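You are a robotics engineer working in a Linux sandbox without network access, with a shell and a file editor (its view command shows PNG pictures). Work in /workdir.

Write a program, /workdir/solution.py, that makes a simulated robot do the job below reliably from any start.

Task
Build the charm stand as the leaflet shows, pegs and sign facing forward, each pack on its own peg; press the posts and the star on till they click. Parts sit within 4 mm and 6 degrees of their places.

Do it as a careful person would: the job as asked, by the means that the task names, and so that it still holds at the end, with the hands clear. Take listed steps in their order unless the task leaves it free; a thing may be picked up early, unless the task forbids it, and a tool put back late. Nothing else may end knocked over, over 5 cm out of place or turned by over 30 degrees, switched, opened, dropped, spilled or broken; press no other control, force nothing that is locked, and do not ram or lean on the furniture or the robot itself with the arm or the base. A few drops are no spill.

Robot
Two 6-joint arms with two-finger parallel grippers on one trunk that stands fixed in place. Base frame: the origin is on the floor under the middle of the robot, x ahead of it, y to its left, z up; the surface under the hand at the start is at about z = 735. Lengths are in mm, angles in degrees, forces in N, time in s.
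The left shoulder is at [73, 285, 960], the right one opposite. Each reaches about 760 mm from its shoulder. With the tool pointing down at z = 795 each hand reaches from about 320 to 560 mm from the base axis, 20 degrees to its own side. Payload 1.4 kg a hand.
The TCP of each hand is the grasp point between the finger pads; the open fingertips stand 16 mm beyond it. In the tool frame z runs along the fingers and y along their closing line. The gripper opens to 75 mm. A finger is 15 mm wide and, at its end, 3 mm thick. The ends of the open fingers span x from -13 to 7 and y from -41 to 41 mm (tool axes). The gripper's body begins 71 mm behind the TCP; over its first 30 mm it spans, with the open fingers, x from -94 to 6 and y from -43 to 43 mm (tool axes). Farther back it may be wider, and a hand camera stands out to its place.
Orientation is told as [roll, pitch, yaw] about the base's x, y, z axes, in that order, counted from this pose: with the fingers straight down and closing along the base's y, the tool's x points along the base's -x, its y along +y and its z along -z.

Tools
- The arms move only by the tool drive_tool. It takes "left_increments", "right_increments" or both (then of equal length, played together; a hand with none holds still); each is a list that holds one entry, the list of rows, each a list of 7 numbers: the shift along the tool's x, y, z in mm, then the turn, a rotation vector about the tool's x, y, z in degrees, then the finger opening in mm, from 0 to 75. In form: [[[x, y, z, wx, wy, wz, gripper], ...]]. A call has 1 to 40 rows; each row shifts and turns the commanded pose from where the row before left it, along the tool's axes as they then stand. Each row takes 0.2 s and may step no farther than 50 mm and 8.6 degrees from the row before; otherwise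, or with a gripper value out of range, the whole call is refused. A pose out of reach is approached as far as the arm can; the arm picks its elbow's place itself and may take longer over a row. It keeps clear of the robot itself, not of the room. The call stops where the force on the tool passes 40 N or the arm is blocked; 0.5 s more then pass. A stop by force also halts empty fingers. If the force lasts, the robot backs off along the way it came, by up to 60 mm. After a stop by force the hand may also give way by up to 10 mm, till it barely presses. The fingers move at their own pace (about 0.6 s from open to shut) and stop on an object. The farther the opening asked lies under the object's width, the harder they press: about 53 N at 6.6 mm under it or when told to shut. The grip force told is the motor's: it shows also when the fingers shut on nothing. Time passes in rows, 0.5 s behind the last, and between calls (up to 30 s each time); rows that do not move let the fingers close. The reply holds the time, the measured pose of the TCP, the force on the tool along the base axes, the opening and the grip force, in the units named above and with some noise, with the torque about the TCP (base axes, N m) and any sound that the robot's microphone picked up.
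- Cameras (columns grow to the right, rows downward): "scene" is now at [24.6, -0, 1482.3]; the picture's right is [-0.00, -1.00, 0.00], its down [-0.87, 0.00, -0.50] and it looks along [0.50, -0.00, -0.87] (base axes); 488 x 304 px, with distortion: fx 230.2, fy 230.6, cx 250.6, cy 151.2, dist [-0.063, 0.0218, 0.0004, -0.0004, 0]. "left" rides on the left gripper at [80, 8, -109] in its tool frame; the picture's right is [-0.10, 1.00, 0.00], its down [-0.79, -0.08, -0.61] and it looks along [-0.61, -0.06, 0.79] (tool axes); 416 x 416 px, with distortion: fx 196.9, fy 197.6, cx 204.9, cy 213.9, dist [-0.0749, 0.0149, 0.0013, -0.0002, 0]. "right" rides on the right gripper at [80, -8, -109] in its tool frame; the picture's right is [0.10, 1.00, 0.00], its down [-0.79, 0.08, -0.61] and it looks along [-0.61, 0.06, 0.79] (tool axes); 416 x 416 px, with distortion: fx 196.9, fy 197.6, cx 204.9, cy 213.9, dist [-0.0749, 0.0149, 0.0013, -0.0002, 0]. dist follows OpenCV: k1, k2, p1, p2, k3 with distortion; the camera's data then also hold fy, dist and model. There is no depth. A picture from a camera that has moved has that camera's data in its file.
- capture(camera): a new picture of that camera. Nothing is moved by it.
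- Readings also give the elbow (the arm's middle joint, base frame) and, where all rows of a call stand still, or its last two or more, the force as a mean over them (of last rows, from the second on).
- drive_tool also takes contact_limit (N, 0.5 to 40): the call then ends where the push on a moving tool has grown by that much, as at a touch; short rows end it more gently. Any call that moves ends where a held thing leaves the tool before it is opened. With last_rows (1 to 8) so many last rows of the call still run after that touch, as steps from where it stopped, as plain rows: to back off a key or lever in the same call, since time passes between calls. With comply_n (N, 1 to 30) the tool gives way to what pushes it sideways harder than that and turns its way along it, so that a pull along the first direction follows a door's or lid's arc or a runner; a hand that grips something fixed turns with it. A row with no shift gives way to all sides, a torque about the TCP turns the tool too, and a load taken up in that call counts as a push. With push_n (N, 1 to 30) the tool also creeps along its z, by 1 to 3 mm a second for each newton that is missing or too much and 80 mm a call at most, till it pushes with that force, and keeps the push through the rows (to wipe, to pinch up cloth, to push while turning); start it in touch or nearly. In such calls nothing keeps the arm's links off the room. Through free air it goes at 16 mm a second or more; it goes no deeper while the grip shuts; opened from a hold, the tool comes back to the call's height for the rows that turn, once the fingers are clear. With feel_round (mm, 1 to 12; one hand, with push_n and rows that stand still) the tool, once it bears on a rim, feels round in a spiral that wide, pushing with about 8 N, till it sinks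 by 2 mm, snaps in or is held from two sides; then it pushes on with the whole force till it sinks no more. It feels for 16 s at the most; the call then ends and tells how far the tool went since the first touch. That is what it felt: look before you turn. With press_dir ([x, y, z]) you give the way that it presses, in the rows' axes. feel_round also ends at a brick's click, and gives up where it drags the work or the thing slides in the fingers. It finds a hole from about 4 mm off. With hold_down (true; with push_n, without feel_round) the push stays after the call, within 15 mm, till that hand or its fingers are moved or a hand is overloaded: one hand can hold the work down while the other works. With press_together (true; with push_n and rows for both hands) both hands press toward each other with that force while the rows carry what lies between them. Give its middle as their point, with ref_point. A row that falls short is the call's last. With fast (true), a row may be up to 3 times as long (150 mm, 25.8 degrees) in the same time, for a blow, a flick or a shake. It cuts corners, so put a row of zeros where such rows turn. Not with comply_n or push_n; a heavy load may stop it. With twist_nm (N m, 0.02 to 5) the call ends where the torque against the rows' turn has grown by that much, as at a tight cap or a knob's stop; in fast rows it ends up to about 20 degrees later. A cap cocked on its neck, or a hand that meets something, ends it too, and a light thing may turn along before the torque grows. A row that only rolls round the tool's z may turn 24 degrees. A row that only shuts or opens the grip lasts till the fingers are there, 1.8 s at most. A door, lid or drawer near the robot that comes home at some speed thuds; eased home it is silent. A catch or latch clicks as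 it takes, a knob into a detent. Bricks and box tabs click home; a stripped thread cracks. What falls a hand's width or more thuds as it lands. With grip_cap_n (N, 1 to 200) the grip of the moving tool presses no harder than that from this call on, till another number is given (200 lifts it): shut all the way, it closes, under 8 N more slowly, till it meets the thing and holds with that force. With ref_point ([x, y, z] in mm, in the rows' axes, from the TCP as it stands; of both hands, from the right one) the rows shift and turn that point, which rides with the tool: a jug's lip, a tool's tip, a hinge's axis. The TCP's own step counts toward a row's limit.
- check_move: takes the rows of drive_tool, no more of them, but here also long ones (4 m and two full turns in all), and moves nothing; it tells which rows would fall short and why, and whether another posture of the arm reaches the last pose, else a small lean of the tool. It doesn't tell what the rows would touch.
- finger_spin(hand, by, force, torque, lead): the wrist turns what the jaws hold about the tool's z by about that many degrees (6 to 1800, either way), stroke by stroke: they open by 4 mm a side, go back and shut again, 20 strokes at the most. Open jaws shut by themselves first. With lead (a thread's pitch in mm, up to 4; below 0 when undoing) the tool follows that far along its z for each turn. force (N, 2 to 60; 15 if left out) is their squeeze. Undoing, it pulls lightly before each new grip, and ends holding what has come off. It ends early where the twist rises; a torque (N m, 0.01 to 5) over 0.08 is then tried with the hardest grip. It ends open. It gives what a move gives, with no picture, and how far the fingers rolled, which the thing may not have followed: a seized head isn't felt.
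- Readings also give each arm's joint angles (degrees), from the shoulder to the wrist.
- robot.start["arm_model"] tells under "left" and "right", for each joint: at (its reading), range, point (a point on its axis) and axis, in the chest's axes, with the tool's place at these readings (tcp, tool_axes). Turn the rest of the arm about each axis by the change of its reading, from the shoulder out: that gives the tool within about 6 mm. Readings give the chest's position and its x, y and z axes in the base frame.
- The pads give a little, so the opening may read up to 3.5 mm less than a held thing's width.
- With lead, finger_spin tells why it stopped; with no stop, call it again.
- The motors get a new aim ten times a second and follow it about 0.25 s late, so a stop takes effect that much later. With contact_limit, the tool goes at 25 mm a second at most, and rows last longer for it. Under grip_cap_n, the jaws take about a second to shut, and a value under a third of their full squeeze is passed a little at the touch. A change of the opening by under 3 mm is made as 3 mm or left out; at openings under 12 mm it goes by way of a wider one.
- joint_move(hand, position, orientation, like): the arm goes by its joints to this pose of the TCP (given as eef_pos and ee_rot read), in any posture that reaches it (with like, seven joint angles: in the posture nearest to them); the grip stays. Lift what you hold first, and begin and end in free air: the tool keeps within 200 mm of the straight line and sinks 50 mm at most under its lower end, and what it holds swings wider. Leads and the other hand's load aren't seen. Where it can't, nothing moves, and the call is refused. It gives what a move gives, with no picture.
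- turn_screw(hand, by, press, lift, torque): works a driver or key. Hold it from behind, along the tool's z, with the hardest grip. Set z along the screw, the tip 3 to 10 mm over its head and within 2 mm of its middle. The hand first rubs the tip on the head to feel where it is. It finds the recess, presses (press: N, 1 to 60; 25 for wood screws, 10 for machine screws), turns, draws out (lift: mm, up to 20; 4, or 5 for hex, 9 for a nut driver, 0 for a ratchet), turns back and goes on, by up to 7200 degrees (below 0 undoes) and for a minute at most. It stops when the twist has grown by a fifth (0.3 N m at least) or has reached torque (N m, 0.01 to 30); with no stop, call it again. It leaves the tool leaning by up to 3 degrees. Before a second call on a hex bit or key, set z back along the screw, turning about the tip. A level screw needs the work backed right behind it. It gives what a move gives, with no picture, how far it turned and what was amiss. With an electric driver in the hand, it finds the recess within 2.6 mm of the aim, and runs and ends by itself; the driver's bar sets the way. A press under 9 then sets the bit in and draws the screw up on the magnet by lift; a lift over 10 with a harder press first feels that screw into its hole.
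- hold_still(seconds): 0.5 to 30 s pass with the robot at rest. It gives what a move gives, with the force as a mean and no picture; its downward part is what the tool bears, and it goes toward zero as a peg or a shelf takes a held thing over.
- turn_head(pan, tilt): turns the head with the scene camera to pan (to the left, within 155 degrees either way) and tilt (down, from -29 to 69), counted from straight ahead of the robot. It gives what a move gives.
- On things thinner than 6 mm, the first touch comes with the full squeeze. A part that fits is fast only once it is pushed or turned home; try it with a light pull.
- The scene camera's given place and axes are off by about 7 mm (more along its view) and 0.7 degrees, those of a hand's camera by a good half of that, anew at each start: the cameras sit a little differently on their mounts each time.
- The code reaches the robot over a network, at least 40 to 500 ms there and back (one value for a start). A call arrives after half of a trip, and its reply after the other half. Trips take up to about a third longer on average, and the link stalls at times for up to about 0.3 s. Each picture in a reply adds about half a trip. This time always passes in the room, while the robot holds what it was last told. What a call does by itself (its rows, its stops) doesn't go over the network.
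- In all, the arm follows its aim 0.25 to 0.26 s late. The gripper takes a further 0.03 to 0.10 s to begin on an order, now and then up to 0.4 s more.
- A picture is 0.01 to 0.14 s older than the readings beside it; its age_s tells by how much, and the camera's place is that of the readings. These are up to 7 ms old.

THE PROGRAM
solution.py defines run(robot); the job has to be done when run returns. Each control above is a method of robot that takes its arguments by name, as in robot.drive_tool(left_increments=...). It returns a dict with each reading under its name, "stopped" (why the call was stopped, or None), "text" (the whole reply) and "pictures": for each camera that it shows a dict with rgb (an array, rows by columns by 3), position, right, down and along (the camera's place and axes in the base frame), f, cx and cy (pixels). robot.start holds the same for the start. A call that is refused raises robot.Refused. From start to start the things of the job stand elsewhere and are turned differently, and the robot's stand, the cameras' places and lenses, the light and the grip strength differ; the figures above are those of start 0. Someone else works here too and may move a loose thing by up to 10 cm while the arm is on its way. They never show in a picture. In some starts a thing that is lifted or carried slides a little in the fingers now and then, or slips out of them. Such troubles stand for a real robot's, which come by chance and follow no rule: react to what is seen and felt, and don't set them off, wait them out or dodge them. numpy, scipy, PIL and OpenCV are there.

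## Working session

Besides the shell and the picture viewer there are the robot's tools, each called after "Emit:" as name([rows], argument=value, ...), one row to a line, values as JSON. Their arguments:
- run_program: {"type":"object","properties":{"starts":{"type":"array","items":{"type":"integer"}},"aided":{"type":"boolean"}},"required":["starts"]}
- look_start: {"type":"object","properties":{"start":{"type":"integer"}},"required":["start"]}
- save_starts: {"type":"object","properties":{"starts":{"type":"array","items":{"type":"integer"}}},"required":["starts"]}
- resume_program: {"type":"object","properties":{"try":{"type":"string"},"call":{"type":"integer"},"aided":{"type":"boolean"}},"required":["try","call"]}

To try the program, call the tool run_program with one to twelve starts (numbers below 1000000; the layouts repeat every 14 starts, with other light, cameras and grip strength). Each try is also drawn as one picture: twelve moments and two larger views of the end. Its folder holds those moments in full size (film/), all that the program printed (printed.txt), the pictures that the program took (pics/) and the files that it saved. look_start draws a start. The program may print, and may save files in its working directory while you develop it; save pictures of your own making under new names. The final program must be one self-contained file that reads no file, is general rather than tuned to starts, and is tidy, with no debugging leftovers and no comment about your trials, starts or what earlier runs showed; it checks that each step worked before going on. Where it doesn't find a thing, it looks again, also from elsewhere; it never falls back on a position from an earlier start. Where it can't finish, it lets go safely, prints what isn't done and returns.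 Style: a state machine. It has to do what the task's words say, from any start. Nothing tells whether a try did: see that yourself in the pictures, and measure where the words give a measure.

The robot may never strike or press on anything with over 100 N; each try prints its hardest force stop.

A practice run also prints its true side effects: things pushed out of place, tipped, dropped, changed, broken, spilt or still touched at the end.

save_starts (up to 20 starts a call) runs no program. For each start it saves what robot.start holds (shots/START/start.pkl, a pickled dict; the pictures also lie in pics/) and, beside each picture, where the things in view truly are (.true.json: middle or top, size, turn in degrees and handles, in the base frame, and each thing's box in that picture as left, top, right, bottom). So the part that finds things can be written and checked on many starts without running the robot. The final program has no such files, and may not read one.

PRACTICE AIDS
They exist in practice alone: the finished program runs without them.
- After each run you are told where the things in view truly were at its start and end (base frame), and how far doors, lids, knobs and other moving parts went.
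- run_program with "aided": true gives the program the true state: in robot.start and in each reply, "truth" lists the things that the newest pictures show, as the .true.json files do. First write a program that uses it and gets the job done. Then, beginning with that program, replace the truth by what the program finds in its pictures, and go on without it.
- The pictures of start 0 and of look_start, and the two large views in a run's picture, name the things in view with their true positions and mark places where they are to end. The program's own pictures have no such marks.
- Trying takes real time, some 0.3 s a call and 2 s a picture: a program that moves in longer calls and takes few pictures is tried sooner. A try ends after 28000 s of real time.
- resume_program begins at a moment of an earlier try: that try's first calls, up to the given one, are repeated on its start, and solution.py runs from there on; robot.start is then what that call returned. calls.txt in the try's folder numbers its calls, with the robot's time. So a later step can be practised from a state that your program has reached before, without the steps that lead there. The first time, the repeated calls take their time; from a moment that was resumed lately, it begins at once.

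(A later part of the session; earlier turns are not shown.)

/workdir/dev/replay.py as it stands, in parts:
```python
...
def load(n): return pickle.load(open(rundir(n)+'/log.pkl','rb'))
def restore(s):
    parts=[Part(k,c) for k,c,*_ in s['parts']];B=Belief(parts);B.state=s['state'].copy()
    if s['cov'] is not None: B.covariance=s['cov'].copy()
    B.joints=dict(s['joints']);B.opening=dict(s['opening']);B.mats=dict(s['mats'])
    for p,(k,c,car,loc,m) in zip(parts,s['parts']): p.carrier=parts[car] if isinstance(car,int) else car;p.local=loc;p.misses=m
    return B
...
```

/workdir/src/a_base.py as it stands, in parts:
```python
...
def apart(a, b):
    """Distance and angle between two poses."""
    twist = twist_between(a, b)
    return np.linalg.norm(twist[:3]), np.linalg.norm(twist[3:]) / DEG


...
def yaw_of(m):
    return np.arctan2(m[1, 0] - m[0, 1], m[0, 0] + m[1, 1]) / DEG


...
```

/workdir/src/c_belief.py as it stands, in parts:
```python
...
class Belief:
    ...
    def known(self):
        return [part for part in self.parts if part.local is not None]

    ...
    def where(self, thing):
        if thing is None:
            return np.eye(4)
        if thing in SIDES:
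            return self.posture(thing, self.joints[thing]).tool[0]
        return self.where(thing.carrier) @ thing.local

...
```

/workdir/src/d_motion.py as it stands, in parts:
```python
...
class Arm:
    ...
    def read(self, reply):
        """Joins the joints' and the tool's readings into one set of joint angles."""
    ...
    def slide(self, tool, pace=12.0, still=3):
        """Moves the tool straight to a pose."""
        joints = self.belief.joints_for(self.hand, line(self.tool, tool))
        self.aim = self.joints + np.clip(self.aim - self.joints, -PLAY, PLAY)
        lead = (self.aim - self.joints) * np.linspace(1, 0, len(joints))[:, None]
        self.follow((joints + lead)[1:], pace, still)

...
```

```bash
cd /workdir && cat src/d_motion.py src/e_plan.py
```

```text
from c_belief import *  # dev


# ---------------------------------------------------------------- moving an arm

PLAY = np.array([0.4, 0.8, 0.8, 1.3, 1.0, 1.0])  # how far friction may leave a joint from its command


class Setback(Exception):
    """Something did not go as planned; the state machine looks again and tries anew."""


class Arm:
    """Drives one arm in its joints' space and reports its readings to the belief."""

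    def __init__(self, robot, belief, hand):
        self.robot, self.belief, self.hand = robot, belief, hand
        self.read(robot.start)
        self.aim = self.joints
        self.asked = self.opening

    def read(self, reply):
        """Joins the joints' and the tool's readings into one set of joint angles."""
        hand = self.hand
        joints = np.array(reply[f'{hand}_joint angles'], float)[[0, 1, 3, 4, 5, 6]]
        tool, points, axes, _ = (value[0] for value in forward(hand, joints))
        told = Rotation.from_euler('xyz', reply[f'{hand}_ee_rot'], degrees=True).as_matrix() @ FINGERS_DOWN[:3, :3]
        misfit = np.r_[reply[f'{hand}_eef_pos'] - tool[:3, 3], Rotation.from_matrix(told @ tool[:3, :3].T).as_rotvec()]
        slope = np.c_[np.cross(axes, tool[:3, 3] - points), axes].T * DEG
        self.joints = joints + slope.T @ np.linalg.solve(slope @ slope.T + spread(0.15, 0.06) / 0.035 ** 2, misfit)
        self.opening = reply[f'{hand}_gripper_width']
        self.squeeze = reply[f'{hand}_grip_force']
        self.force = np.array(reply.get(f'{hand}_mean force', reply[f'{hand}_wrist_force']), float)
        self.heard = reply['text'].lower()
        self.belief.read(hand, self.joints, self.opening)

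    @property
    def tool(self):
        return self.belief.where(self.hand)

    def drive(self, path, still=3, **options):
        """Commands these joint angles one row after the other; tells why it was stopped, if it was."""
        tools = forward(self.hand, np.vstack([self.aim, *path])).tool
        rows = [[*map(float, twist_between(a, b) / np.repeat([1, DEG], 3)), float(self.asked)]
                for a, b in zip(tools, tools[1:])] + [[0, 0, 0, 0, 0, 0, float(self.asked)]] * still
        for first in range(0, len(rows), 40):
            reply = self.robot.drive_tool(**{f'{self.hand}_increments': [rows[first:first + 40]]}, **options)
            self.read(reply)
            note_drive(self, reply, rows, options)  # dev
            if reply['stopped']:
                self.aim = self.joints
                return reply['stopped']
        self.aim = path[-1] if len(path) else self.aim
        return None

    def follow(self, waypoints, pace=30.0, still=3):
        """Moves through joint waypoints, `pace` mm a row at the most, easing in and out."""
        corners = np.vstack([self.aim, *waypoints])
        fine = np.vstack([np.linspace(a, b, 24) for a, b in zip(corners, corners[1:])])
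        tools = forward(self.hand, fine).tool
        shifts = np.linalg.norm(np.diff(tools[:, :3, 3], axis=0), axis=1)
        turns = Rotation.from_matrix(np.swapaxes(tools[:-1, :3, :3], 1, 2) @ tools[1:, :3, :3]).magnitude() / DEG
        way = np.r_[0, np.cumsum(np.maximum.reduce([shifts, 5 * turns, 4 * abs(np.diff(fine, axis=0)).max(1)]) + 1e-9)]
        count = 1
        while True:
            steps = np.minimum(np.minimum(np.arange(count) + 1, np.arange(count, 0, -1)) / 3, 1) * pace
            if steps.sum() >= way[-1]:
                break
            count += 1
        marks = np.cumsum(steps) / steps.sum() * way[-1]
        stopped = self.drive(np.array([np.interp(marks, way, column) for column in fine.T]).T, still)
        if stopped:
            raise Setback(f'the {self.hand} arm was stopped: {stopped}')

    def slide(self, tool, pace=12.0, still=3):
        """Moves the tool straight to a pose."""
        joints = self.belief.joints_for(self.hand, line(self.tool, tool))
        self.aim = self.joints + np.clip(self.aim - self.joints, -PLAY, PLAY)
        lead = (self.aim - self.joints) * np.linspace(1, 0, len(joints))[:, None]
        self.follow((joints + lead)[1:], pace, still)

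    def nudge(self, point, shift, firmness=(1, 1, 1), **options):
        """Shifts a point that rides on the tool with the three big joints, which stick least."""
        true = self.belief.posture(self.hand, self.joints)
        slope = np.cross(true.axes[0, :3], point - true.points[0, :3]).T * DEG * np.array(firmness)[:, None]
        change = np.linalg.solve(slope.T @ slope + np.diag([0.1, 0.5, 0.1]), slope.T @ (shift * firmness))
        return self.drive([self.aim + np.r_[change, 0, 0, 0]], **options)

    def settle(self, tool, point=(0, 0, 0), within=0.5, angle=0.7, firmness=(1, 1, 0.4)):
        """Works the friction's lag off, till a point of the tool is where that tool pose has it."""
        for _ in range(3):
            if apart(self.tool, tool)[1] < angle:
                break
            lag = self.belief.joints_for(self.hand, tool)[0] - self.joints
            self.follow([self.aim + lag], 12.0)
        for _ in range(6):
            here = place(self.tool, point)
            lag = place(tool, point) - here
            if np.linalg.norm(lag * firmness) < within:
                return
            if np.linalg.norm(lag) > 12 or self.nudge(here, lag, firmness):
                raise Setback(f'the {self.hand} arm does not get to its place')

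    def set_fingers(self, opening, squeeze=200):
        self.asked = float(np.clip(opening, 0, 75))
        self.drive([], 7, grip_cap_n=squeeze)
from d_motion import *  # dev


# ---------------------------------------------------------------- planning

Grip = namedtuple('Grip', 'tool width cost')
Access = namedtuple('Access', 'hand grip at back opening cost')


def grips_round(point, closing, width, best_pitch, cost=0.0, pad=(-3, 0, 5), lowest=None):
    """Grips that close along a level line through a point of a part, with the fingers from any side.

    With `lowest`, the fingers come from above and their tips end at that height.
    """
    grips = []
    pitches = np.arange(-180, 180, 7.5) if lowest is None else np.arange(-45, 76, 7.5)
    for y, pitch in itertools.product((closing, -closing), pitches):
        z = turns_about(y, [-pitch])[0] @ -Z
        tool = frame(np.cross(y, z), y, z, point) @ pose(-np.array(pad, float))
        if lowest is not None:
            tool[2, 3] += lowest - place(tool, [(6.5, 0, 16), (-3.8, 0, 16)])[:, 2].min()
        grips.append(Grip(tool, width, cost + min(abs(pitch - best_pitch), 60) / 30))
    return grips


GRIPS = {
    'post': [grip for closing in (X, Y) for grip in grips_round((0, 0, 42), closing, 22, 40)
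             + grips_round((0, 0, 56), closing, 22, 40, 0.5) + grips_round((0, 0, 0), closing, 10, 40, 2, lowest=70)],
    'pack': grips_round((0, 0, 22), Y, 40, 35) + grips_round((0, 0, 32), Y, 40, 35, 0.5)
            + grips_round((0, 0, 31), X, 18, 20, 1) + grips_round((0, 0, 0), X, 2.6, 20, 2.5, lowest=47),
    'rail': [grip for y in (-33, 33) for grip in grips_round((0, y, 0), X, 22, 30, 0, (0, 0, 10), lowest=3)]
            + grips_round((0, 33, 7), X, 22, 180, 1, (0, 0, 12)),
    'sign': [grip for y, cost in ((0, 0), (-30, 1.5), (30, 1.5)) for grip in grips_round((0, y, 21), X, 20, 30, cost)]
            + [grip for closing in turns_about(Z, np.arange(0, 180, 30)) @ Y
               for grip in grips_round((0, 0, 0), closing, 5.4, 55, 3, (3.5, 0, 12), lowest=SIGN_TOP + 1.7)],
    'star': grips_round((0, 0, 0), X, 8, 35, 0, lowest=15) + grips_round((0, 0, 25), Y, 32.4, 40, 0.5),
}
SYMMETRIES = {'post': [pose(turn=angle * Z) for angle in (0, 90, 180, 270)]}
PARKED = {hand: pose((230, 480 * side, 970)) @ FINGERS_DOWN for hand, side in SIDES.items()}


class Planner:
    """Finds grips, places to set a part down, and ways for the arms that touch nothing."""

    def __init__(self, belief):
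        self.belief = belief

    def obstacles(self, *without):
        return [(part.body, self.belief.where(part)) for part in self.belief.known()
                if part not in without] + [(PLATFORM, np.eye(4))]

    def room(self, hand, tools):
        return joint_room(self.belief.joints_for(hand, tools, rough=True))

    def clearance(self, hand, tools, opening, obstacles, enough=15.0):
        """The least gap that the gripper and the forearm leave to the obstacles."""
        gripper = gripper_body(hand, opening)
        points = self.belief.posture(hand, self.belief.joints_for(hand, tools, rough=True)).points
        forearm = np.concatenate([np.linspace(points[:, 2], points[:, 3], 6), points[None, :, 4]]).reshape(-1, 3)
        least = enough
        for body, at in obstacles:
            least = min(gap(gripper, tools, body, at, least), body.distance(place(inv(at), forearm)).min() - 50)
            if least < 0:
                break
        return least

    @staticmethod
    def headroom(hand, tools):
        """The fingertips' height over the table, or that of the camera less a margin."""
        corners = gripper_body(hand, 30).corners
        return np.minimum(place(tools, np.vstack(corners[:6]))[..., 2].min(-1),
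                          place(tools, np.vstack(corners[6:]))[..., 2].min(-1) - 6) - TABLE

    def strain(self, hand, tools):
        """A cost for tool poses near the arm's limits; infinite for those that can't be taken."""
        room = self.room(hand, tools)
        return np.where((room > 2) & (self.headroom(hand, tools) > 2), np.maximum(12 - room, 0) / 5, np.inf)

    def access(self, hand, part, grip, at, way, obstacles):
        """Whether a grip on a part at `at` can be taken or given up, the part coming or going by `way`."""
        tool = at @ grip.tool
        carried = line(tool, pose(way) @ tool, 15)
        if self.room(hand, carried).min() < 1:
            return None
        loaded = self.clearance(hand, carried, grip.width, obstacles)
        if loaded < 3:
            return None
        best = None
        for spare, (along, up) in itertools.product((20, 12, 8), ((40, 15), (0, 45), (45, 0))):
            back, opening = up * Z - along * tool[:3, 2], min(grip.width + spare, 75)
            empty = line(tool, pose(back) @ tool, 12)
            if self.room(hand, empty).min() < 1 or gap(gripper_body(hand, opening), empty, part.body, at, 2) < 1:
                continue
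            free = min(loaded, self.clearance(hand, empty, opening, obstacles, loaded))
            cost = grip.cost + self.strain(hand, tool)[0] + max(10 - free, 0) / 3 + (20 - spare) ** 2 / 100
            if free >= 2.5 and (best is None or cost < best.cost):
                best = Access(hand, grip, at, back, opening, cost)
                if free >= min(loaded, 10):
                    break
        return best

    def candidates(self, part, at):
        """The cost of each of a part's grips for each hand, judged by reach alone."""
        grips = GRIPS[part.kind]
        tools, costs = at @ np.array([grip.tool for grip in grips]), np.array([grip.cost for grip in grips])
        return np.array([costs + self.strain(hand, tools) for hand in SIDES])

    def accesses(self, part, places, way, obstacles, most):
        """The best few ways to hold a part at any of these places."""
        costs = np.array([self.candidates(part, at) for at in places])
        found = []
        for place_index, hand, grip in cheapest(costs, 300):
            access = self.access(list(SIDES)[hand], part, GRIPS[part.kind][grip], places[place_index], way, obstacles)
            if access and len(found := found + [access]) == most:
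                break
        return sorted(found, key=lambda access: access.cost)

    def direct(self, part, goal, way, before, after, shun=lambda access: 0):
        """The best pair of accesses that takes a part to its goal in one grip."""
        start = self.belief.where(part)
        goals = [goal @ turn for turn in SYMMETRIES.get(part.kind, [np.eye(4)])]
        costs = self.candidates(part, start) + np.array([self.candidates(part, at) for at in goals])
        best, least = None, np.inf
        for goal_index, hand, grip in cheapest(costs, 150):
            if costs[goal_index, hand, grip] >= least - 0.3:
                break
            hand, grip = list(SIDES)[hand], GRIPS[part.kind][grip]
            take = self.access(hand, part, grip, start, 30 * Z, before)
            leave = take and self.access(hand, part, grip, goals[goal_index], way, after)
            if leave and take.cost + leave.cost + shun(take) < least:
                best, least = (take, leave), take.cost + leave.cost + shun(take)
        return best

    def free_places(self, part, obstacles):
        """Upright poses on the bare table, with a cost for being crowded."""
        yaws = (0, 30, 60) if part.kind == 'post' else range(-60, 61, 20)
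        places = np.array([pose((x, y, TABLE), yaw * Z) for x in range(240, 620, 30) for y in range(-510, 511, 30)
                           for yaw in yaws])
        rims = part.body.rims[part.body.rims[:, 2] < 12]
        points = place(places, rims[::max(len(rims) // 40, 1)])
        room = np.full(len(places), 60.0)
        for body, at in obstacles:
            near = body.distance(place(inv(at), places[:, :3, 3])) < part.body.radius + 60
            if near.any():
                room[near] = np.minimum(room[near], body.distance(place(inv(at), points[near])).min(1))
        keep = room > 18
        return places[keep], (60 - room[keep]) / 25

    def relay(self, part, goal, way, before, later, after, shun=lambda access: 0):
        """A pair of accesses that sets a part down where another grip can take it to its goal."""
        start = self.belief.where(part)
        turns = SYMMETRIES.get(part.kind, [np.eye(4)])
        takes = self.accesses(part, [start], 30 * Z, before, 10)
        ends = self.accesses(part, [goal @ turn for turn in turns], way, after, 6)
        places, crowding = self.free_places(part, before + later)
        if not takes or not ends or not len(places):
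            return None
        first = np.array([take.cost + shun(take) + self.strain(take.hand, places @ take.grip.tool) for take in takes])
        second = np.array([end.cost + self.strain(end.hand, places @ end.grip.tool) for end in ends])
        distance = np.linalg.norm(places[:, :3, 3] - start[:3, 3], axis=1)
        costs = first + second.min(0) + crowding + distance / 200
        best, least, known = None, np.inf, {}
        for take, spot in cheapest(costs, 400):
            if costs[take, spot] > least - 0.5:
                break
            if spot not in known:
                options = (self.access(ends[i].hand, part, ends[i].grip, places[spot], 30 * Z, later)
                           for i, in cheapest(second[:, spot], 2))
                known[spot] = next(filter(None, options), None)
            leave = known[spot] and self.access(takes[take].hand, part, takes[take].grip, places[spot], 30 * Z, before)
            if leave:
                cost = costs[take, spot] + sum(one.cost - one.grip.cost for one in (leave, known[spot])) / 2
                if cost < least:
                    best, least = (takes[take], leave), cost
        return best

    def route(self, hand, goal, opening):
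        """Joint waypoints to a tool pose, lifted and drawn in as far as it takes to pass clear."""
        belief = self.belief
        held = [part for part in belief.known() if part.carrier == hand]
        other = next(name for name in SIDES if name != hand)
        obstacles = self.obstacles(*held) + [(gripper_body(other, belief.opening[other]), belief.where(other))]

        def free(tools):
            least = min(self.clearance(hand, tools, opening, obstacles, 25), self.headroom(hand, tools).min() + 8)
            for part in held:
                least = min(least, place(tools @ part.local, part.body.rims[::7])[..., 2].min() - TABLE + 5,
                            *(gap(part.body, tools @ part.local, body, at, 25) for body, at in obstacles))
            return least

        def detours(tool):
            """Ways out from a pose: their length, their waypoints and their clearance."""
            inward = unit(((60, 300 * SIDES[hand], 0) - tool[:3, 3]) * (1, 1, 0))
            ways = []
            for up, back in itertools.product((0, 40, 90, 150, 220), (0, 50, 110)):
                tools = line(tool, pose(up * Z + back * inward) @ tool, 12)
                if not up + back or self.room(hand, tools[1:]).min() > 1:
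                    ways.append((np.hypot(up, back), tools))
            return ways

        start = belief.where(hand)
        outs, ins = detours(start), detours(goal)
        ends = min(free(start[None]), free(goal[None]), 15) - 1.5
        passable, best, widest = {}, None, 0
        for out, back in sorted(itertools.product(outs, ins), key=lambda pair: pair[0][0] + pair[1][0]):
            for _, tools in (out, back):
                if id(tools) not in passable:
                    passable[id(tools)] = free(tools) > ends
            if not passable[id(out[1])] or not passable[id(back[1])]:
                continue
            first, last = belief.joints_for(hand, out[1]), belief.joints_for(hand, back[1][::-1])
            tools = belief.posture(hand, np.linspace(first[-1], last[0], int(abs(first[-1] - last[0]).max() / 1.5) + 2)).tool
            away = np.minimum(*(np.linalg.norm(tools[:, :3, 3] - end[:3, 3], axis=1) for end in (start, goal))) > 45
            width = free(tools[away]) if away.any() else 25
            if width > widest and (away.all() or free(tools[~away]) > ends):
                best, widest = np.r_[first[1:], last], width
                if width >= 20:
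                    break
        if widest < 5:
            raise Setback(f'no clear way for the {hand} arm')
        return best


def cheapest(costs, most):
    """Indices of the lowest finite costs, in order."""
    order = np.argsort(costs, axis=None)[:most]
    return zip(*np.unravel_index(order[np.isfinite(costs.ravel()[order])], costs.shape))
```

```bash
cd /workdir && cat src/f_job.py dev/notes_hook.py dev/replay.py dev/build.py
```

```text
from e_plan import *  # dev


# ---------------------------------------------------------------- the job

Seat = namedtuple('Seat', 'kind colour tier y')
PACK_ROWS = ('red', 'yellow', 'blue'), ('pink', 'purple', 'green')
TIER_HEIGHT = POST_SHOULDER + RAIL_TOP
PACK_FORWARD, PACK_DROP = 30.5, HOLE_TOP - PEG_RADIUS * 2 ** 0.5 - PEG_HEIGHT
PACK_LIFT = 4.5  # over its hanging place, a pack has the peg in the middle of its hole
STEPS = [step for tier, row in enumerate(PACK_ROWS) for step in (
    [Seat('post', 'wood', tier, y) for y in (STUD_APART, -STUD_APART)],
    [Seat('rail', 'white', tier, 0)],
    [Seat('pack', colour, tier, y) for colour, y in zip(row, (PEG_APART, 0, -PEG_APART))])]
STEPS += [[Seat('sign', 'teal', 1, 0)], [Seat('star', 'gold', 1, 0)]]
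# How far a part slides on, and from where it comes.
DEPTHS = {'post': 14.0, 'rail': 28.0, 'sign': 14.0, 'star': 8.0}
WAYS = {'pack': -42 * X + PACK_LIFT * Z, **{kind: (depth + 16) * Z for kind, depth in DEPTHS.items()}}
FACING_YAWS = {'foot': range(-40, 41, 8), 'leaflet': range(-30, 31, 6), 'sign': range(-88, 89, 8),
               'rail': range(-88, 89, 8), 'pack': range(-90, 90, 15), 'post': range(-45, 45, 15),
               'star': range(-90, 90, 30)}
SLIDE_IN_GRIP = spread((4, 0.5, 4), (1, 6, 1))

Move = namedtuple('Move', 'part seat take leave')


def seat_on_foot(seat):
    """A part's place on the finished stand, in the foot's frame."""
    rail = FOOT_TOP + seat.tier * TIER_HEIGHT + POST_SHOULDER
    z = {'post': rail - POST_SHOULDER, 'rail': rail, 'pack': rail - PACK_DROP, 'sign': rail + RAIL_TOP,
         'star': rail + RAIL_TOP + SIGN_TOP}[seat.kind]
    return pose((STUD_BACK - PACK_FORWARD * (seat.kind == 'pack'), seat.y, z))


class Job:
    def __init__(self, robot):
        self.robot = robot
        self.foot = Part('foot', 'wood')
        seats = [seat for step in STEPS for seat in step]
        order = ['sign', 'rail', 'pack', 'post', 'star']
        self.parts = [self.foot, Part('leaflet', 'white')] + sorted(
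            (Part(seat.kind, seat.colour) for seat in seats), key=lambda part: order.index(part.kind))
        self.belief = Belief(self.parts)
        self.planner = Planner(self.belief)
        self.arms = {hand: Arm(robot, self.belief, hand) for hand in SIDES}
        self.built = {}
        self.move = None
        self.setbacks = 0

    # -- looking

    def look(self, camera, jumps={}, fingers=False):
        picture = self.belief.prepare(self.robot.capture(camera=camera)['pictures'][camera], camera)
        note_before(self, picture, jumps)  # dev
        if fingers:
            self.belief.fit_fingers(picture)
        self.belief.track_all(picture, jumps)
        note_picture(self, picture)  # dev
        return picture

    def discover(self, picture, part, near=None):
        """Seeks a part in a picture and takes it into the belief if it is there."""
        fit, at = self.belief.find(picture, part, [(np.eye(4), FACING_YAWS[part.kind])], near)
        note('discover', part, fit and (fit.edges, fit.colour, fit.share), at)  # dev
        if not convincing(fit):
            return False
        self.belief.put(part, None, at, level_doubt(part, at, 30, 5))
        if part.kind != 'leaflet':
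            self.belief.absorb_found(picture, part, fit)
        return True

    def view(self, hand, target, pitch, yaw, distance=320):
        """Takes a hand to where its camera sees a point past the fingers."""
        options = sorted(itertools.product((0, 12, -12, 25, 38), (0, 20, -20, 40, -40), (0, 70)),
                         key=lambda o: abs(o[0]) + abs(o[1]) / 2 + o[2] / 5)
        for more_pitch, more_yaw, farther in options:
            turn = pose(target, (yaw + more_yaw) * Z) @ pose(turn=-(pitch + more_pitch) * Y) @ FINGERS_DOWN
            tool = turn @ pose(-CAMERA_MOUNTS[hand][:3, 3] - unit(np.array([-0.3, 0, 0.95])) * (distance + farther))
            if self.planner.room(hand, tool)[0] > 6 and self.planner.clearance(
                    hand, tool[None], 75, self.planner.obstacles(), 45) >= 45 and tool[2, 3] > TABLE + 100:
                self.go(hand, tool)
                return True
        return False

    def go(self, hand, tool):
        """Takes a hand to a pose by a clear way, with the other hand out of it."""
        arm = self.arms[hand]
        for other in SIDES:
            if other != hand:
                self.park(other)
        arm.follow(self.planner.route(hand, tool, max(arm.asked, arm.opening)))

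    def park(self, hand):
        arm = self.arms[hand]
        if abs(arm.joints - inverse(hand, PARKED[hand])[0]).max() > 12:
            arm.follow(self.planner.route(hand, PARKED[hand], arm.opening))

    # -- states

    def survey(self):
        self.robot.turn_head(pan=0, tilt=55)
        for hand, arm in self.arms.items():
            arm.follow(inverse(hand, line(forward(hand, arm.joints).tool[0], PARKED[hand], 40)))
        picture = self.look('scene')
        for part in self.parts:
            self.discover(picture, part)
        note_picture(self, picture)  # dev
        return self.calibrate

    def calibrate(self):
        foot = self.belief.where(self.foot)[:3, 3]
        for hand, side in SIDES.items():
            own = [at[:3, 3] for at in map(self.belief.where, filter(lambda part: part.loose, self.belief.known()))
                   if side * (at[1, 3] - foot[1]) > 0]
            middle = np.mean(own or [foot], 0)
            for target, pitch, yaw in ((foot + 40 * side * Y, 20, -20 * side), ((foot + middle) / 2, 35, -40 * side),
                                       (middle, 15, -75 * side), (middle, 35, 10 * side)):
                if self.view(hand, target, pitch, yaw):
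                    self.look(hand, fingers=True)
        return self.choose

    def goal(self, seat):
        """Where a part is to go, by the parts that it goes on."""
        foot = self.belief.where(self.foot)
        nominal = foot @ seat_on_foot(seat)
        if seat.kind in ('rail', 'sign'):
            mates = [Seat('post', 'wood', seat.tier, y) for y in (STUD_APART, -STUD_APART)]
        elif seat.kind == 'post':
            mates = [seat._replace(tier=0)] * seat.tier
        else:
            mates = [Seat('rail', 'white', seat.tier, 0) if seat.kind == 'pack' else Seat('sign', 'teal', 1, 0)]
        if not mates or not all(mate in self.built for mate in mates):
            return nominal
        goals = [self.belief.where(self.built[mate]) @ inv(seat_on_foot(mate)) @ seat_on_foot(seat) for mate in mates]
        if len(mates) == 1:
            return goals[0]
        left, right = (place(self.belief.where(self.built[mate]), (POST_TOP - 5) * Z) for mate in mates)
        y = unit((left - right) * (1, 1, 0))
        return frame(np.cross(y, Z), y, Z, (*(left + right)[:2] / 2, nominal[2, 3]))

    def choose(self):
        step = next((step for step in STEPS if not all(seat in self.built for seat in step)), None)
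        if step is None:
            return self.finish
        seats = [seat for seat in step if seat not in self.built]
        pairs = [(seat, part) for seat in (seats[:1] if seats[0].kind == 'post' else seats) for part in self.belief.known()
                 if part.loose and (part.kind, part.colour) == seat[:2]]
        moves = []
        for seat, part in pairs:
            obstacles = self.planner.obstacles(part)
            plan = self.planner.direct(part, self.goal(seat), WAYS[seat.kind], obstacles, obstacles)
            if plan:
                moves.append(Move(part, seat, *plan))
        for seat, part in [] if moves else pairs:
            obstacles = self.planner.obstacles(part)
            plan = self.planner.relay(part, self.goal(seat), WAYS[seat.kind], obstacles, obstacles, obstacles)
            if plan:
                moves.append(Move(part, None, *plan))
        if not moves:
            return self.finish
        self.move = min(moves, key=lambda move: move.take.cost + move.leave.cost)
        note('move', self.move.part, self.move.seat, self.move.take, self.move.leave)  # dev
        return self.pick

    def pick(self):
        part, _, take, _ = self.move
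        belief, arm = self.belief, self.arms[take.hand]
        arm.asked = take.opening
        self.go(take.hand, pose(take.back) @ take.at @ take.grip.tool)
        for share in (0.2, None):
            self.look(take.hand, {part: level_doubt(part, belief.where(part), 4, 8)})
            if not convincing(part.fit):
                raise Setback(f'the {part} is not where it was')
            tool = belief.where(part) @ take.grip.tool
            if share:
                if apart(arm.tool, pose(take.back) @ tool)[0] > 4:
                    arm.slide(pose(take.back) @ tool, still=0)
                arm.slide(pose(share * take.back) @ tool)
        arm.settle(tool, within=0.9, angle=1.2, firmness=(1, 1, 1))
        arm.set_fingers(0, 20 if part.kind == 'pack' else 200)
        note('closed', arm.opening, arm.squeeze)  # dev
        if not take.grip.width - 4 < arm.opening < take.grip.width + 3:
            raise Setback(f'the fingers missed the {part}')
        belief.hand_over(part, take.hand)
        axes = adjoint(take.grip.tool)
        belief.loosen(part, axes @ spread((0.7, 2, 0.7), (2, 1, 2)) @ axes.T)
        belief.tie(part, take.hand, inv(take.grip.tool), (50, 0.7, 50), (1.5, 50, 1.5), take.grip.tool)
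        arm.slide(pose(30 * Z) @ arm.tool)
        return self.carry

    def target(self):
        """The held part's goal as it is now believed, turned as the move has it."""
        _, seat, _, leave = self.move
        if seat is None:
            return leave.at
        return min((self.goal(seat) @ turn for turn in SYMMETRIES.get(seat.kind, [np.eye(4)])),
                   key=lambda at: apart(at, leave.at)[1])

    def tool_for(self, offset):
        return pose(offset) @ self.target() @ inv(self.move.part.local)

    def look_at_held(self):
        part, _, take, _ = self.move
        axes = adjoint(inv(part.local))
        self.look(take.hand, {part: axes @ SLIDE_IN_GRIP @ axes.T})
        if not convincing(part.fit):
            raise Setback(f'the {part} does not show in the hand')

    def align(self, offset, within):
        """Brings the held part to its goal, shifted by `offset`, looking until the picture agrees."""
        part, _, take, _ = self.move
        arm = self.arms[take.hand]
        for attempt in range(4):
            self.look_at_held()
            tool = self.tool_for(offset)
            miss = twist_between(pose(offset) @ self.target(), self.belief.where(part))
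            note('align', miss[:3], miss[3:] / DEG)  # dev
            if attempt and np.linalg.norm(miss[:2]) < within and np.linalg.norm(miss[3:]) < 1.2 * DEG:
                return
            if apart(arm.tool, tool)[0] > 4:
                arm.slide(tool)
            arm.settle(tool, part.local[:3, 3], within / 2, 0.4 if part.kind in ('rail', 'sign') else 0.7)

    def carry(self):
        part, seat, take, _ = self.move
        self.go(take.hand, self.tool_for(WAYS[seat.kind] if seat else 25 * Z))
        return self.set_down if seat is None else self.hang if seat.kind == 'pack' else self.fit_on

    def lower(self, step, until):
        """Lowers the held part on its goal's line in small steps; returns its height at the first touch."""
        part, _, take, _ = self.move
        arm = self.arms[take.hand]
        free = []
        for _ in range(40):
            here = self.belief.where(part)[:3, 3]
            lag = self.target()[:3, 3] - here
            note('lower', -lag, arm.force, twist_between(self.target(), self.belief.where(part))[3:] / DEG)  # dev
            if len(free) > 1 and arm.force[2] > np.median(free) + 6 or -lag[2] < until + 0.3:
                break
            free.append(arm.force[2])
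            arm.nudge(here, np.r_[0.7 * lag[:2], max(-step, lag[2] + until)])
        return -lag[2], np.median(free)

    def fit_on(self):
        part, seat, take, _ = self.move
        arm = self.arms[take.hand]
        self.align((DEPTHS[seat.kind] + 4) * Z, 0.6)
        height, free = self.lower(1.5, -3)
        self.look_at_held()
        note('touch', height, twist_between(self.target(), self.belief.where(part))[:3])  # dev
        if seat.kind in ('post', 'star'):
            for _ in range(14):
                if 'click' in arm.heard or arm.force[2] > free + 30:
                    break
                arm.nudge(self.belief.where(part)[:3, 3], -1.5 * Z)
                note('press', twist_between(self.target(), self.belief.where(part))[:3], arm.force)  # dev
            self.look_at_held()
            note('pressed', twist_between(self.target(), self.belief.where(part))[:3])  # dev
        for _ in range(4):
            if arm.force[2] < free + 4:
                break
            arm.nudge(self.belief.where(part)[:3, 3], (arm.force[2] - free) / 6 * Z)
        return self.let_go

    def hang(self):
        part, _, take, _ = self.move
        arm = self.arms[take.hand]
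        back = self.target()[:3, 0]
        self.align(PACK_LIFT * Z + (PACK_FORWARD + PEG_TIP - 7) * back, 1.0)
        for ahead in (-22, -15, -8, 0):
            arm.settle(self.tool_for(PACK_LIFT * Z + ahead * back), place(part.local, 53 * Z), 1.2, 1.5, (1, 1, 1))
            note('thread', ahead, arm.force)  # dev
        self.look_at_held()
        arm.settle(self.tool_for(0.8 * Z), place(part.local, 53 * Z), 0.8, 1.5, (1, 1, 1))
        return self.let_go

    def set_down(self):
        self.look_at_held()
        arm = self.arms[self.move.take.hand]
        arm.slide(self.tool_for(6 * Z))
        arm.settle(self.tool_for(5 * Z), within=2, angle=1)
        self.lower(2, 0)
        return self.let_go

    def let_go(self):
        part, seat, take, leave = self.move
        belief, arm = self.belief, self.arms[take.hand]
        at = belief.where(part)
        arm.set_fingers(leave.opening)
        belief.let_wander(take.hand, 0.7)
        if seat is None:
            at = level(part.body, at, leave.at)
            belief.put(part, None, at, level_doubt(part, at, 2, 3))
        else:
            belief.put(part, self.foot, inv(belief.where(self.foot)) @ self.goal(seat), spread(1.5, 1.5))
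            self.built[seat] = part
        arm.slide(pose(leave.back) @ arm.tool)
        self.look(take.hand, {part: spread(5, 5)})
        if seat:
            miss = twist_between(seat_on_foot(seat), part.local)
            note('check', part, miss[:3], miss[3:] / DEG)  # dev
        return self.choose

    def finish(self):
        for hand in SIDES:
            self.park(hand)
        self.look('scene')
        return None

    def run(self):
        state = self.survey
        while state:
            try:
                note('STATE', state.__name__)  # dev
                state = state()
            except Setback as setback:
                print(setback)
                return


def run(robot):
    robot = start_notes(robot)  # dev
    try:  # dev
        Job(robot).run()
    finally:  # dev
        end_notes()  # dev


# ---- dev hooks
import sys as _sys, time as _time, pickle as _pickle, traceback as _tb
_N = {'calls': 0, 'log': [], 'out': None, 't0': 0, 'time': 0, 'truth': None}
np.set_printoptions(precision=1, suppress=True, linewidth=200)


class _Robot:
    def __init__(s, r):
        s._r = r; s.start = r.start

    def __getattr__(s, k):
        f = getattr(s._r, k)
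        def g(**kw):
            o = f(**kw); _N['calls'] += 1; _N['time'] = o.get('time', _N['time']); _N['truth'] = o.get('truth'); _N['last'] = o
            return o
        return g


def _fmt(a):
    if type(a).__name__ == 'Access':
        t = a.at @ a.grip.tool
        r = Rotation.from_matrix(t[:3, :3] @ FINGERS_DOWN[:3, :3].T).as_euler('xyz', degrees=True)
        return '<%s w%g at%s pitch%d yaw%d open%d back%s c%.1f>' % (a.hand, a.grip.width, t[:3, 3].round(), -r[1], r[2], a.opening, a.back.round(), a.cost)
    if isinstance(a, np.ndarray) and a.shape == (4, 4):
        return '%s/%.0f' % (a[:3, 3], yaw_of(a))
    if isinstance(a, (float, np.floating)):
        return '%.2f' % a
    if type(a) is tuple:
        return '(' + ' '.join(map(_fmt, a)) + ')'
    if type(a).__name__ == 'Seat':
        return '%s%d@%d' % (a.kind, a.tier, a.y)
    return str(a)


def note(*a):
    if _N['out']:
        print('%d %.0f' % (_N['calls'], _N['time']), *map(_fmt, a), file=_N['out'], flush=True)


def start_notes(robot):
    _N.update(calls=0, log=[], out=open('out.txt', 'w'), t0=_time.time(), c0=_time.process_time())
    return _Robot(robot)


def end_notes():
    note('real', _time.time() - _N['t0'], 'cpu', _time.process_time() - _N['c0'])
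    if _sys.exc_info()[0]: note(_tb.format_exc())
    _pickle.dump(_N['log'], open('log.pkl', 'wb'))


def note_drive(arm, reply, rows, options):
    extra = {k: v for k, v in reply.items() if not k.startswith(('left', 'right', 'chest', 'head')) and k not in ('text', 'time', 'truth', 'pictures') and v}
    if extra: note('   reply', extra)
    _N['log'].append(dict(kind='drive', call=_N['calls'], hand=arm.hand, aim=arm.aim, joints=arm.joints, rows=rows, options=options, reply={k: v for k, v in reply.items() if k != 'truth'}))


def _snap(job):
    b = job.belief
    return dict(state=b.state.copy(), cov=b.covariance.copy(), joints=dict(b.joints), opening=dict(b.opening), mats=dict(b.mats),
                parts=[(p.kind, p.colour, b.parts.index(p.carrier) if isinstance(p.carrier, Part) else p.carrier, p.local, p.misses) for p in b.parts])


def note_before(job, picture, jumps):
    _N['before'] = _snap(job); _N['jumps'] = {job.parts.index(p): j for p, j in jumps.items()}


def note_picture(job, picture):
    b = job.belief; after = _snap(job); after['cov'] = None
    data = dict(_N['last']['pictures'][picture.camera]); data['rgb'] = cv2.imencode('.png', data['rgb'])[1]
    _N['log'].append(dict(kind='pic', call=_N['calls'], camera=picture.camera, data=data, before=_N['before'], jumps=_N['jumps'], after=after, truth=_N['truth'],
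                          fits=[p.fit and (p.fit.edges, p.fit.colour, p.fit.share) for p in b.parts]))
    note('  pic', picture.camera, ' '.join('%s%s:%d/%d/%d' % ('*' * (job.parts.index(p) in _N['jumps']), str(p)[:4].strip(), p.fit.edges * 100, p.fit.colour * 100, p.fit.share * 100) + '!' * (not convincing(p.fit))
                                          for p in b.known() if p.fit and (job.parts.index(p) in _N['jumps'] or p.kind == 'foot' or not convincing(p.fit) and p.fit.share > .3)))
"""python3 dev/replay.py run "[calls]" scale ncols [crop] [raw] -> tmp/a.png"""
import sys,glob,pickle,importlib;sys.path[:0]=['/workdir/src','/workdir/dev']
from f_job import *
np.set_printoptions(precision=2,suppress=True,linewidth=200)
def rundir(n): return sorted(glob.glob(f'/workdir/runs/{int(n):03d}_*'))[0]
def load(n): return pickle.load(open(rundir(n)+'/log.pkl','rb'))
def restore(s):
    parts=[Part(k,c) for k,c,*_ in s['parts']];B=Belief(parts);B.state=s['state'].copy()
    if s['cov'] is not None: B.covariance=s['cov'].copy()
    B.joints=dict(s['joints']);B.opening=dict(s['opening']);B.mats=dict(s['mats'])
    for p,(k,c,car,loc,m) in zip(parts,s['parts']): p.carrier=parts[car] if isinstance(car,int) else car;p.local=loc;p.misses=m
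    return B
def data(e):
    d=dict(e['data']);d['rgb']=cv2.imdecode(d['rgb'],1);return d
def draw(B,pic,rgb,k=3,raw=False):
    im=cv2.resize(np.ascontiguousarray(rgb[:,:,::-1]),None,fx=k,fy=k,interpolation=cv2.INTER_CUBIC);cam=B.camera_slope(pic)[0]
    for p in [] if raw else B.known():
        seen=inv(cam)@B.where(p);m=visible_marks(pic,p.body,seen,B.others(pic,p,seen),6/k)
        for u in pic.project(place(seen,m.points)):
            x,y=np.round((u+.5)*k-.5).astype(int);d=1+(k>1.6);im[y:y+d,x:x+d]=(0,0,255) if p.kind!='pack' else (0,255,0)
    return im
def sheet(ims,nc):
    h=max(i.shape[0] for i in ims);w=max(i.shape[1] for i in ims)
    ims=[cv2.copyMakeBorder(i,0,h-i.shape[0],0,w-i.shape[1],0) for i in ims]
    while len(ims)%nc: ims.append(ims[0]*0)
    cv2.imwrite('/workdir/tmp/a.png',np.vstack([np.hstack(ims[i:i+nc]) for i in range(0,len(ims),nc)]))
if __name__=='__main__':
    L={e['call']:e for e in load(sys.argv[1]) if e['kind']=='pic'};k=float(sys.argv[3]);ims=[]
    crop=eval(sys.argv[5]) if len(sys.argv)>5 else (0,130,416,416)
    for c in eval(sys.argv[2]):
        if c not in L: continue
        e=L[c];B=restore(e['after']);d=data(e);im=draw(B,B.prepare(d,e['camera']),d['rgb'],k,'raw' in sys.argv)
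        if e['camera']!='scene': im=im[::-1,::-1]
        l,t,r,b=(np.array(crop if e['camera']!='scene' or len(sys.argv)>5 else (36,0,452,286))*k).astype(int);im=np.ascontiguousarray(im[t:b,l:r])
        cv2.putText(im,str(c),(4,18),0,.7,(0,255,255),2);ims.append(im)
    sheet(ims,int(sys.argv[4]))
"""python3 dev/build.py [final] [extra.py]"""
import sys,glob,re
final='final' in sys.argv
out=[]
for f in sorted(glob.glob('/workdir/src/[a-z]_*.py')):
    dedent=None
    for l in open(f).read().split('\n'):
        if re.match(r'from [a-z]_\w+ import \*',l): continue
        if final and l.rstrip().endswith('# dev'):
            if l.strip().startswith('try:'): dedent=True
            if l.strip().startswith('finally:'): dedent=None
            continue
        out.append(l[4:] if final and dedent else l)
s=re.sub(r'\n{4,}','\n\n\n','\n'.join(out)).rstrip()+'\n'
if not final:
    s+=open('/workdir/dev/notes_hook.py').read()
    for a in sys.argv[1:]: s+='\n'+open(a).read()
open('/workdir/solution.py','w').write(s);compile(s,'solution.py','exec');print(len(s.split('\n')),'lines')
```

```bash
cd /workdir && cat runs/010_start12/calls.txt | cut -c1-250 | tail -8; ls runs/010_start12; python3 dev/replay.py 10 "[23,25]" 2 2 "(0,0,416,416)"; python3 - <<'E'
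import sys;sys.path.insert(0,'dev')
from replay import *
L=load(10)
for e in L[-6:]:
    if e['kind']=='drive': print(e['call'],e['aim'],e['joints'],len(e['rows']),e['reply']['text'][:600])
    else:
        B=restore(e['after']);print(e['call'],'tool',B.where('right')[:3,3])
        for p in B.known():
            if p.kind=='post':print(B.where(p)[:3,3],yaw_of(B.where(p)))
        print([t for t in e['truth'] if 'post' in str(t)][:4])
E
```

```text
18 59.5 s drive_tool
19 59.6 s capture
20 65.3 s drive_tool
21 65.4 s capture
22 72.7 s drive_tool
23 72.8 s capture
24 75.7 s drive_tool
25 75.8 s capture
calls.txt
film
film.png
log.pkl
out.txt
pics
printed.txt
solution.py
20 [-18.45  27.38  83.12  69.14  75.59 -92.33] [ -6.4  -16.61 145.1   15.9   92.69   3.71] 21 time: 65.3
left_eef_pos: [241.5, 472.4, 970.7]
left_ee_rot: [0.0, 2.9, 5.5]
left_wrist_force: [0.6, 0.4, 0.0]
left_mean force: [-0.03, -0.17, -0.1]
left_ft_torque: [0.02, -0.03, 0.02]
left_gripper_width: 74.9
left_grip_force: 0.0
left_joint angles: [-37.2, 5.4, 0.0, 101.7, 75.4, 91.5, -31.7]
left_elbow: [95.9, 326.9, 1222.9]
right_eef_pos: [335.5, -335.9, 886.6]
right_ee_rot: [0.0, -35.7, -11.0]
right_wrist_force: [1.4, -1.3, 1.9]
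right_mean force: [1.35, -0.74, 0.34]
right_ft_torque: [0.0, 0.01, 0.08]
right_gripper_width: 74.9
right_grip_force: 0.1
right_joint angles: [-6.4, -16.6, 0.0, 145.1
21 tool [ 329.84 -329.9   884.96]
[ 538.16 -238.7   735.01] -7.5153281191419525
[ 548.74 -283.98  734.98] -41.8726213741321
[ 618.53 -456.34  735.  ] -5.682204992557927
[ 547.47 -397.27  735.  ] -26.62276205098129
[{'name': 'square post', 'centre': [541.0, -244.0, 782.0], 'size': [22.0, 22.0, 94.0], 'yaw': -98.0, 'tilt': 0, 'foot_top_z': [735.0, 829.0]}, {'name': 'square post', 'centre': [552.0, -291.0, 782.0], 'size': [22.0, 22.0, 94.0], 'yaw': -112.0, 'tilt': 0, 'foot_top_z': [735.0, 829.0]}, {'name': 'square post', 'centre': [550.0, -403.0, 782.0], 'size': [22.0, 22.0, 94.0], 'yaw': -120.0, 'tilt': 0, 'foot_top_z': [735.0, 829.0]}, {'name': 'square post', 'centre': [621.0, -462.0, 782.0], 'size': [22.0, 22.0, 94.0], 'yaw': -95.0, 'tilt': 0, 'foot_top_z': [735.0, 829.0]}]
22 [ -6.39 -16.99 145.42  15.25  93.17   4.3 ] [-18.01  45.7   81.3   14.8   84.11  -8.4 ] 17 time: 72.7
left_eef_pos: [241.5, 472.4, 970.7]
left_ee_rot: [0.0, 2.9, 5.5]
left_wrist_force: [0.3, 0.2, -0.8]
left_mean force: [0.17, -0.04, 0.27]
left_ft_torque: [0.04, 0.0, 0.02]
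left_gripper_width: 74.9
left_grip_force: 0.0
left_joint angles: [-37.3, 5.4, 0.0, 101.7, 75.4, 91.5, -31.7]
left_elbow: [95.9, 326.9, 1222.9]
right_eef_pos: [591.1, -461.4, 829.3]
right_ee_rot: [-0.8, -38.6, -7.3]
right_wrist_force: [-0.5, 1.1, 1.3]
right_mean force: [-0.11, 0.07, 0.79]
right_ft_torque: [0.02, 0.06, -0.01]
right_gripper_width: 42.1
right_grip_force: 0.0
right_joint angles: [-18.0, 45.7, 0.0, 81.3,
23 tool [ 585.21 -454.11  827.75]
[ 537.15 -239.05  735.  ] -7.52411992399937
[ 547.72 -284.34  734.97] -41.871805300017044
[ 617.49 -456.82  735.  ] -5.38344361274842
[ 546.36 -397.51  734.99] -27.49548605010602
[{'name': 'square post', 'centre': [541.0, -244.0, 782.0], 'size': [22.0, 22.0, 94.0], 'yaw': -98.0, 'tilt': 0, 'foot_top_z': [735.0, 829.0]}, {'name': 'square post', 'centre': [552.0, -291.0, 782.0], 'size': [22.0, 22.0, 94.0], 'yaw': -112.0, 'tilt': 0, 'foot_top_z': [735.0, 829.0]}, {'name': 'square post', 'centre': [550.0, -403.0, 782.0], 'size': [22.0, 22.0, 94.0], 'yaw': -120.0, 'tilt': 0, 'foot_top_z': [735.0, 829.0]}, {'name': 'square post', 'centre': [621.0, -462.0, 782.0], 'size': [22.0, 22.0, 94.0], 'yaw': -95.0, 'tilt': 0, 'foot_top_z': [735.0, 829.0]}]
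24 [-18.01  46.14  80.96  14.33  83.61  -8.7 ] [-17.57  53.68  75.8   12.41  84.1   -8.3 ] 9 time: 75.7
left_eef_pos: [241.5, 472.4, 970.7]
left_ee_rot: [-0.1, 2.9, 5.5]
left_wrist_force: [-0.3, 0.5, 1.8]
left_mean force: [0.07, -0.18, -0.18]
left_ft_torque: [0.04, 0.0, 0.01]
left_gripper_width: 74.9
left_grip_force: 0.1
left_joint angles: [-37.3, 5.4, 0.0, 101.7, 75.4, 91.5, -31.7]
left_elbow: [95.9, 326.9, 1222.9]
right_eef_pos: [610.3, -462.9, 791.2]
right_ee_rot: [-0.7, -38.5, -7.0]
right_wrist_force: [-4.0, 1.4, 0.4]
right_mean force: [-3.25, 0.83, 1.01]
right_ft_torque: [-0.01, 0.01, -0.01]
right_gripper_width: 42.1
right_grip_force: 0.0
right_joint angles: [-17.6, 53.7, 0.0, 75
25 tool [ 603.14 -457.96  789.68]
[ 536.73 -239.23  735.  ] -7.511551925355747
[ 547.3  -284.52  734.97] -41.848788301532394
[ 617.15 -456.98  735.01] -5.315055830737641
[ 545.95 -397.66  735.  ] -27.88727688534499
[{'name': 'square post', 'centre': [541.0, -244.0, 782.0], 'size': [22.0, 22.0, 94.0], 'yaw': -98.0, 'tilt': 0, 'foot_top_z': [735.0, 829.0]}, {'name': 'square post', 'centre': [552.0, -291.0, 782.0], 'size': [22.0, 22.0, 94.0], 'yaw': -112.0, 'tilt': 0, 'foot_top_z': [735.0, 829.0]}, {'name': 'square post', 'centre': [550.0, -403.0, 782.0], 'size': [22.0, 22.0, 94.0], 'yaw': -120.0, 'tilt': 0, 'foot_top_z': [735.0, 829.0]}, {'name': 'square post', 'centre': [621.0, -462.0, 782.0], 'size': [22.0, 22.0, 94.0], 'yaw': -95.0, 'tilt': 0, 'foot_top_z': [735.0, 829.0]}]
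```

View /workdir/tmp/a.png

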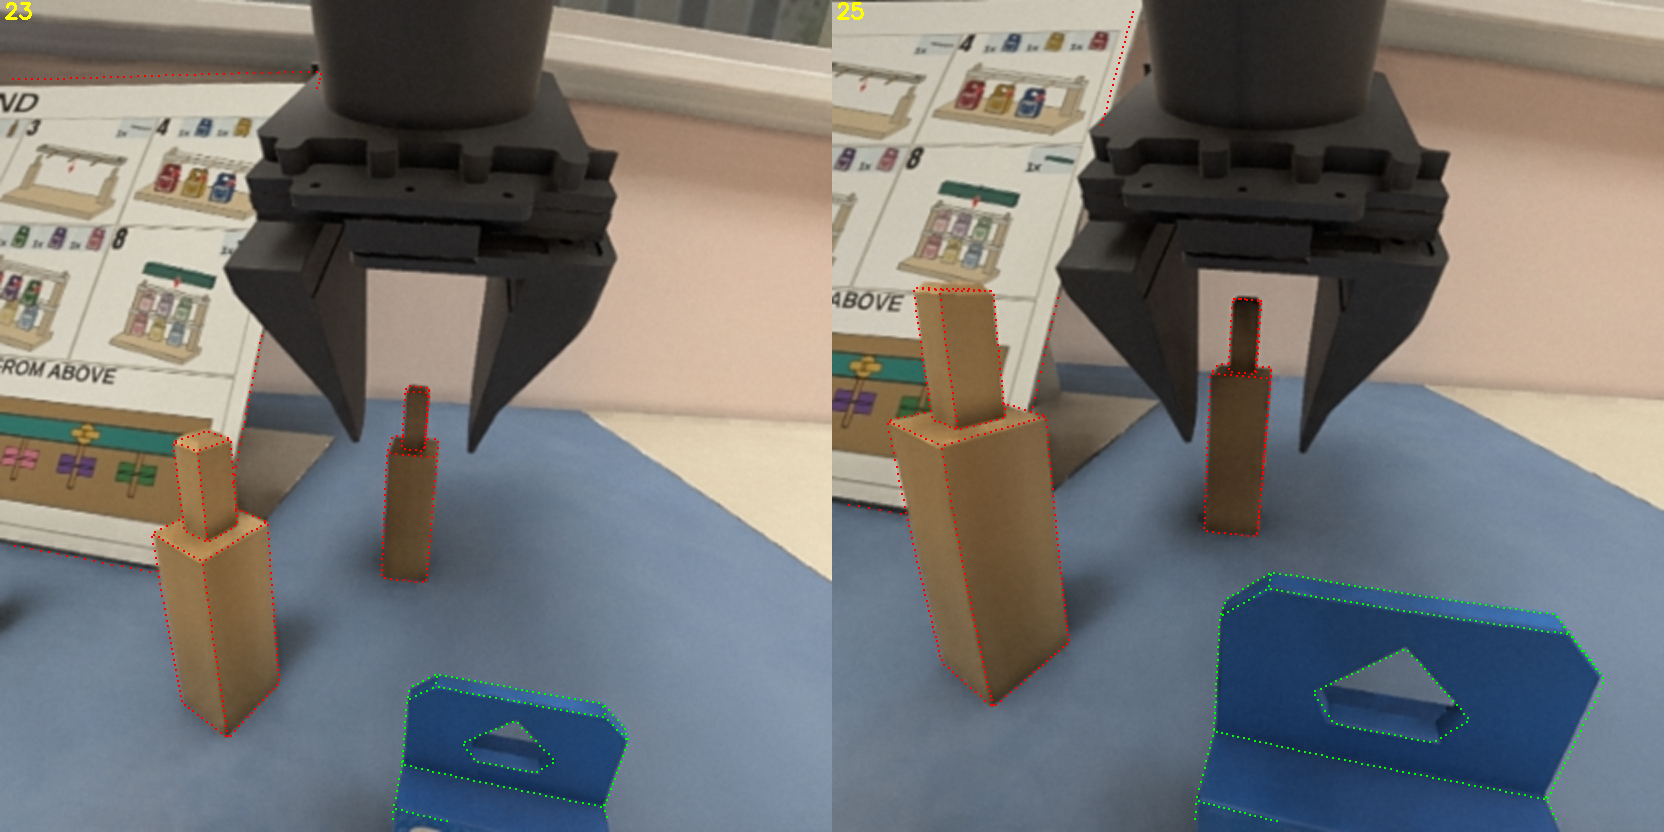

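```bash
cd /workdir && python3 - <<'E'
import re
s=open('src/d_motion.py').read()
s=s.replace('''        """Works the friction's lag off, till a point of the tool is where that tool pose has it."""
''','''        """Works the friction's lag off, till a point of the tool is where that tool pose has it."""
        if apart(self.tool, tool)[0] > 5:
            self.slide(tool)
''')
open('src/d_motion.py','w').write(s)
s=open('src/f_job.py').read()
s=s.replace('''            if apart(arm.tool, tool)[0] > 4:
                arm.slide(tool)
''','')
open('src/f_job.py','w').write(s)
E
python3 dev/build.py
```

```text
1676 lines
```

Emit:
run_program(starts=[12], aided=true)

```text
start 12: the program ran to its end; ended at 1137 s after 647 calls; force stops 0; side effects: stand sign is still touched; picture: runs/011_start12/film.png
truly, at the start (base frame, mm): peg rail middle [398.0, 228.0, 742.0], turned -85.0 degrees; red bear pack middle [455.0, -310.0, 768.0], turned -69.0 degrees; yellow bear pack middle [333.0, -213.0, 768.0], turned -55.0 degrees; blue bear pack middle [502.0, -479.0, 768.0], turned -102.0 degrees; peg rail middle [526.0, 212.0, 742.0], turned -89.0 degrees; pink heart pack middle [310.0, -352.0, 768.0], turned -58.0 degrees; purple heart pack middle [469.0, -412.0, 768.0], turned -83.0 degrees; green heart pack middle [299.0, -480.0, 768.0], turned -74.0 degrees; header sign middle [654.0, 190.0, 757.0], turned -60.0 degrees; square post middle [541.0, -244.0, 782.0], turned -98.0 degrees; square post middle [552.0, -291.0, 782.0], turned -112.0 degrees; square post middle [550.0, -403.0, 782.0], turned -120.0 degrees; square post middle [621.0, -462.0, 782.0], turned -95.0 degrees; star topper middle [557.0, -85.0, 754.0], turned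 -104.0 degrees; stand foot middle [433.0, -100.0, 751.0], turned -90.0 degrees
truly, at the end (base frame, mm): peg rail middle [448.0, -95.0, 825.0], turned -93.0 degrees; red bear pack middle [423.0, -31.0, 802.0], turned -130.0 degrees; yellow bear pack middle [455.0, -96.0, 802.0], turned -95.0 degrees; blue bear pack middle [449.0, -161.0, 802.0], turned -96.0 degrees; peg rail middle [429.0, -78.0, 830.0], turned -96.0 degrees; pink heart pack middle [432.0, -18.0, 866.0], turned -78.0 degrees; purple heart pack middle [365.0, -125.0, 768.0], turned 103.0 degrees; green heart pack middle [565.0, -129.0, 755.0], turned -15.0 degrees; header sign middle [456.0, -91.0, 961.0], turned -89.0 degrees; square post middle [464.0, -208.0, 882.0], turned 176.0 degrees; square post middle [422.0, 65.0, 746.0], turned 158.0 degrees; square post middle [475.0, 16.0, 800.0], turned 176.0 degrees; square post middle [464.0, -208.0, 800.0], turned -3.0 degrees; star topper middle [557.0, -85.0, 754.0], turned -104.0 degrees; stand foot middle [447.0, -95.0, 751.0], turned -93.0 degrees; leaflet middle [725.0, -177.0, 868.0], turned -98.0 degrees
the sign does not show in the hand
```

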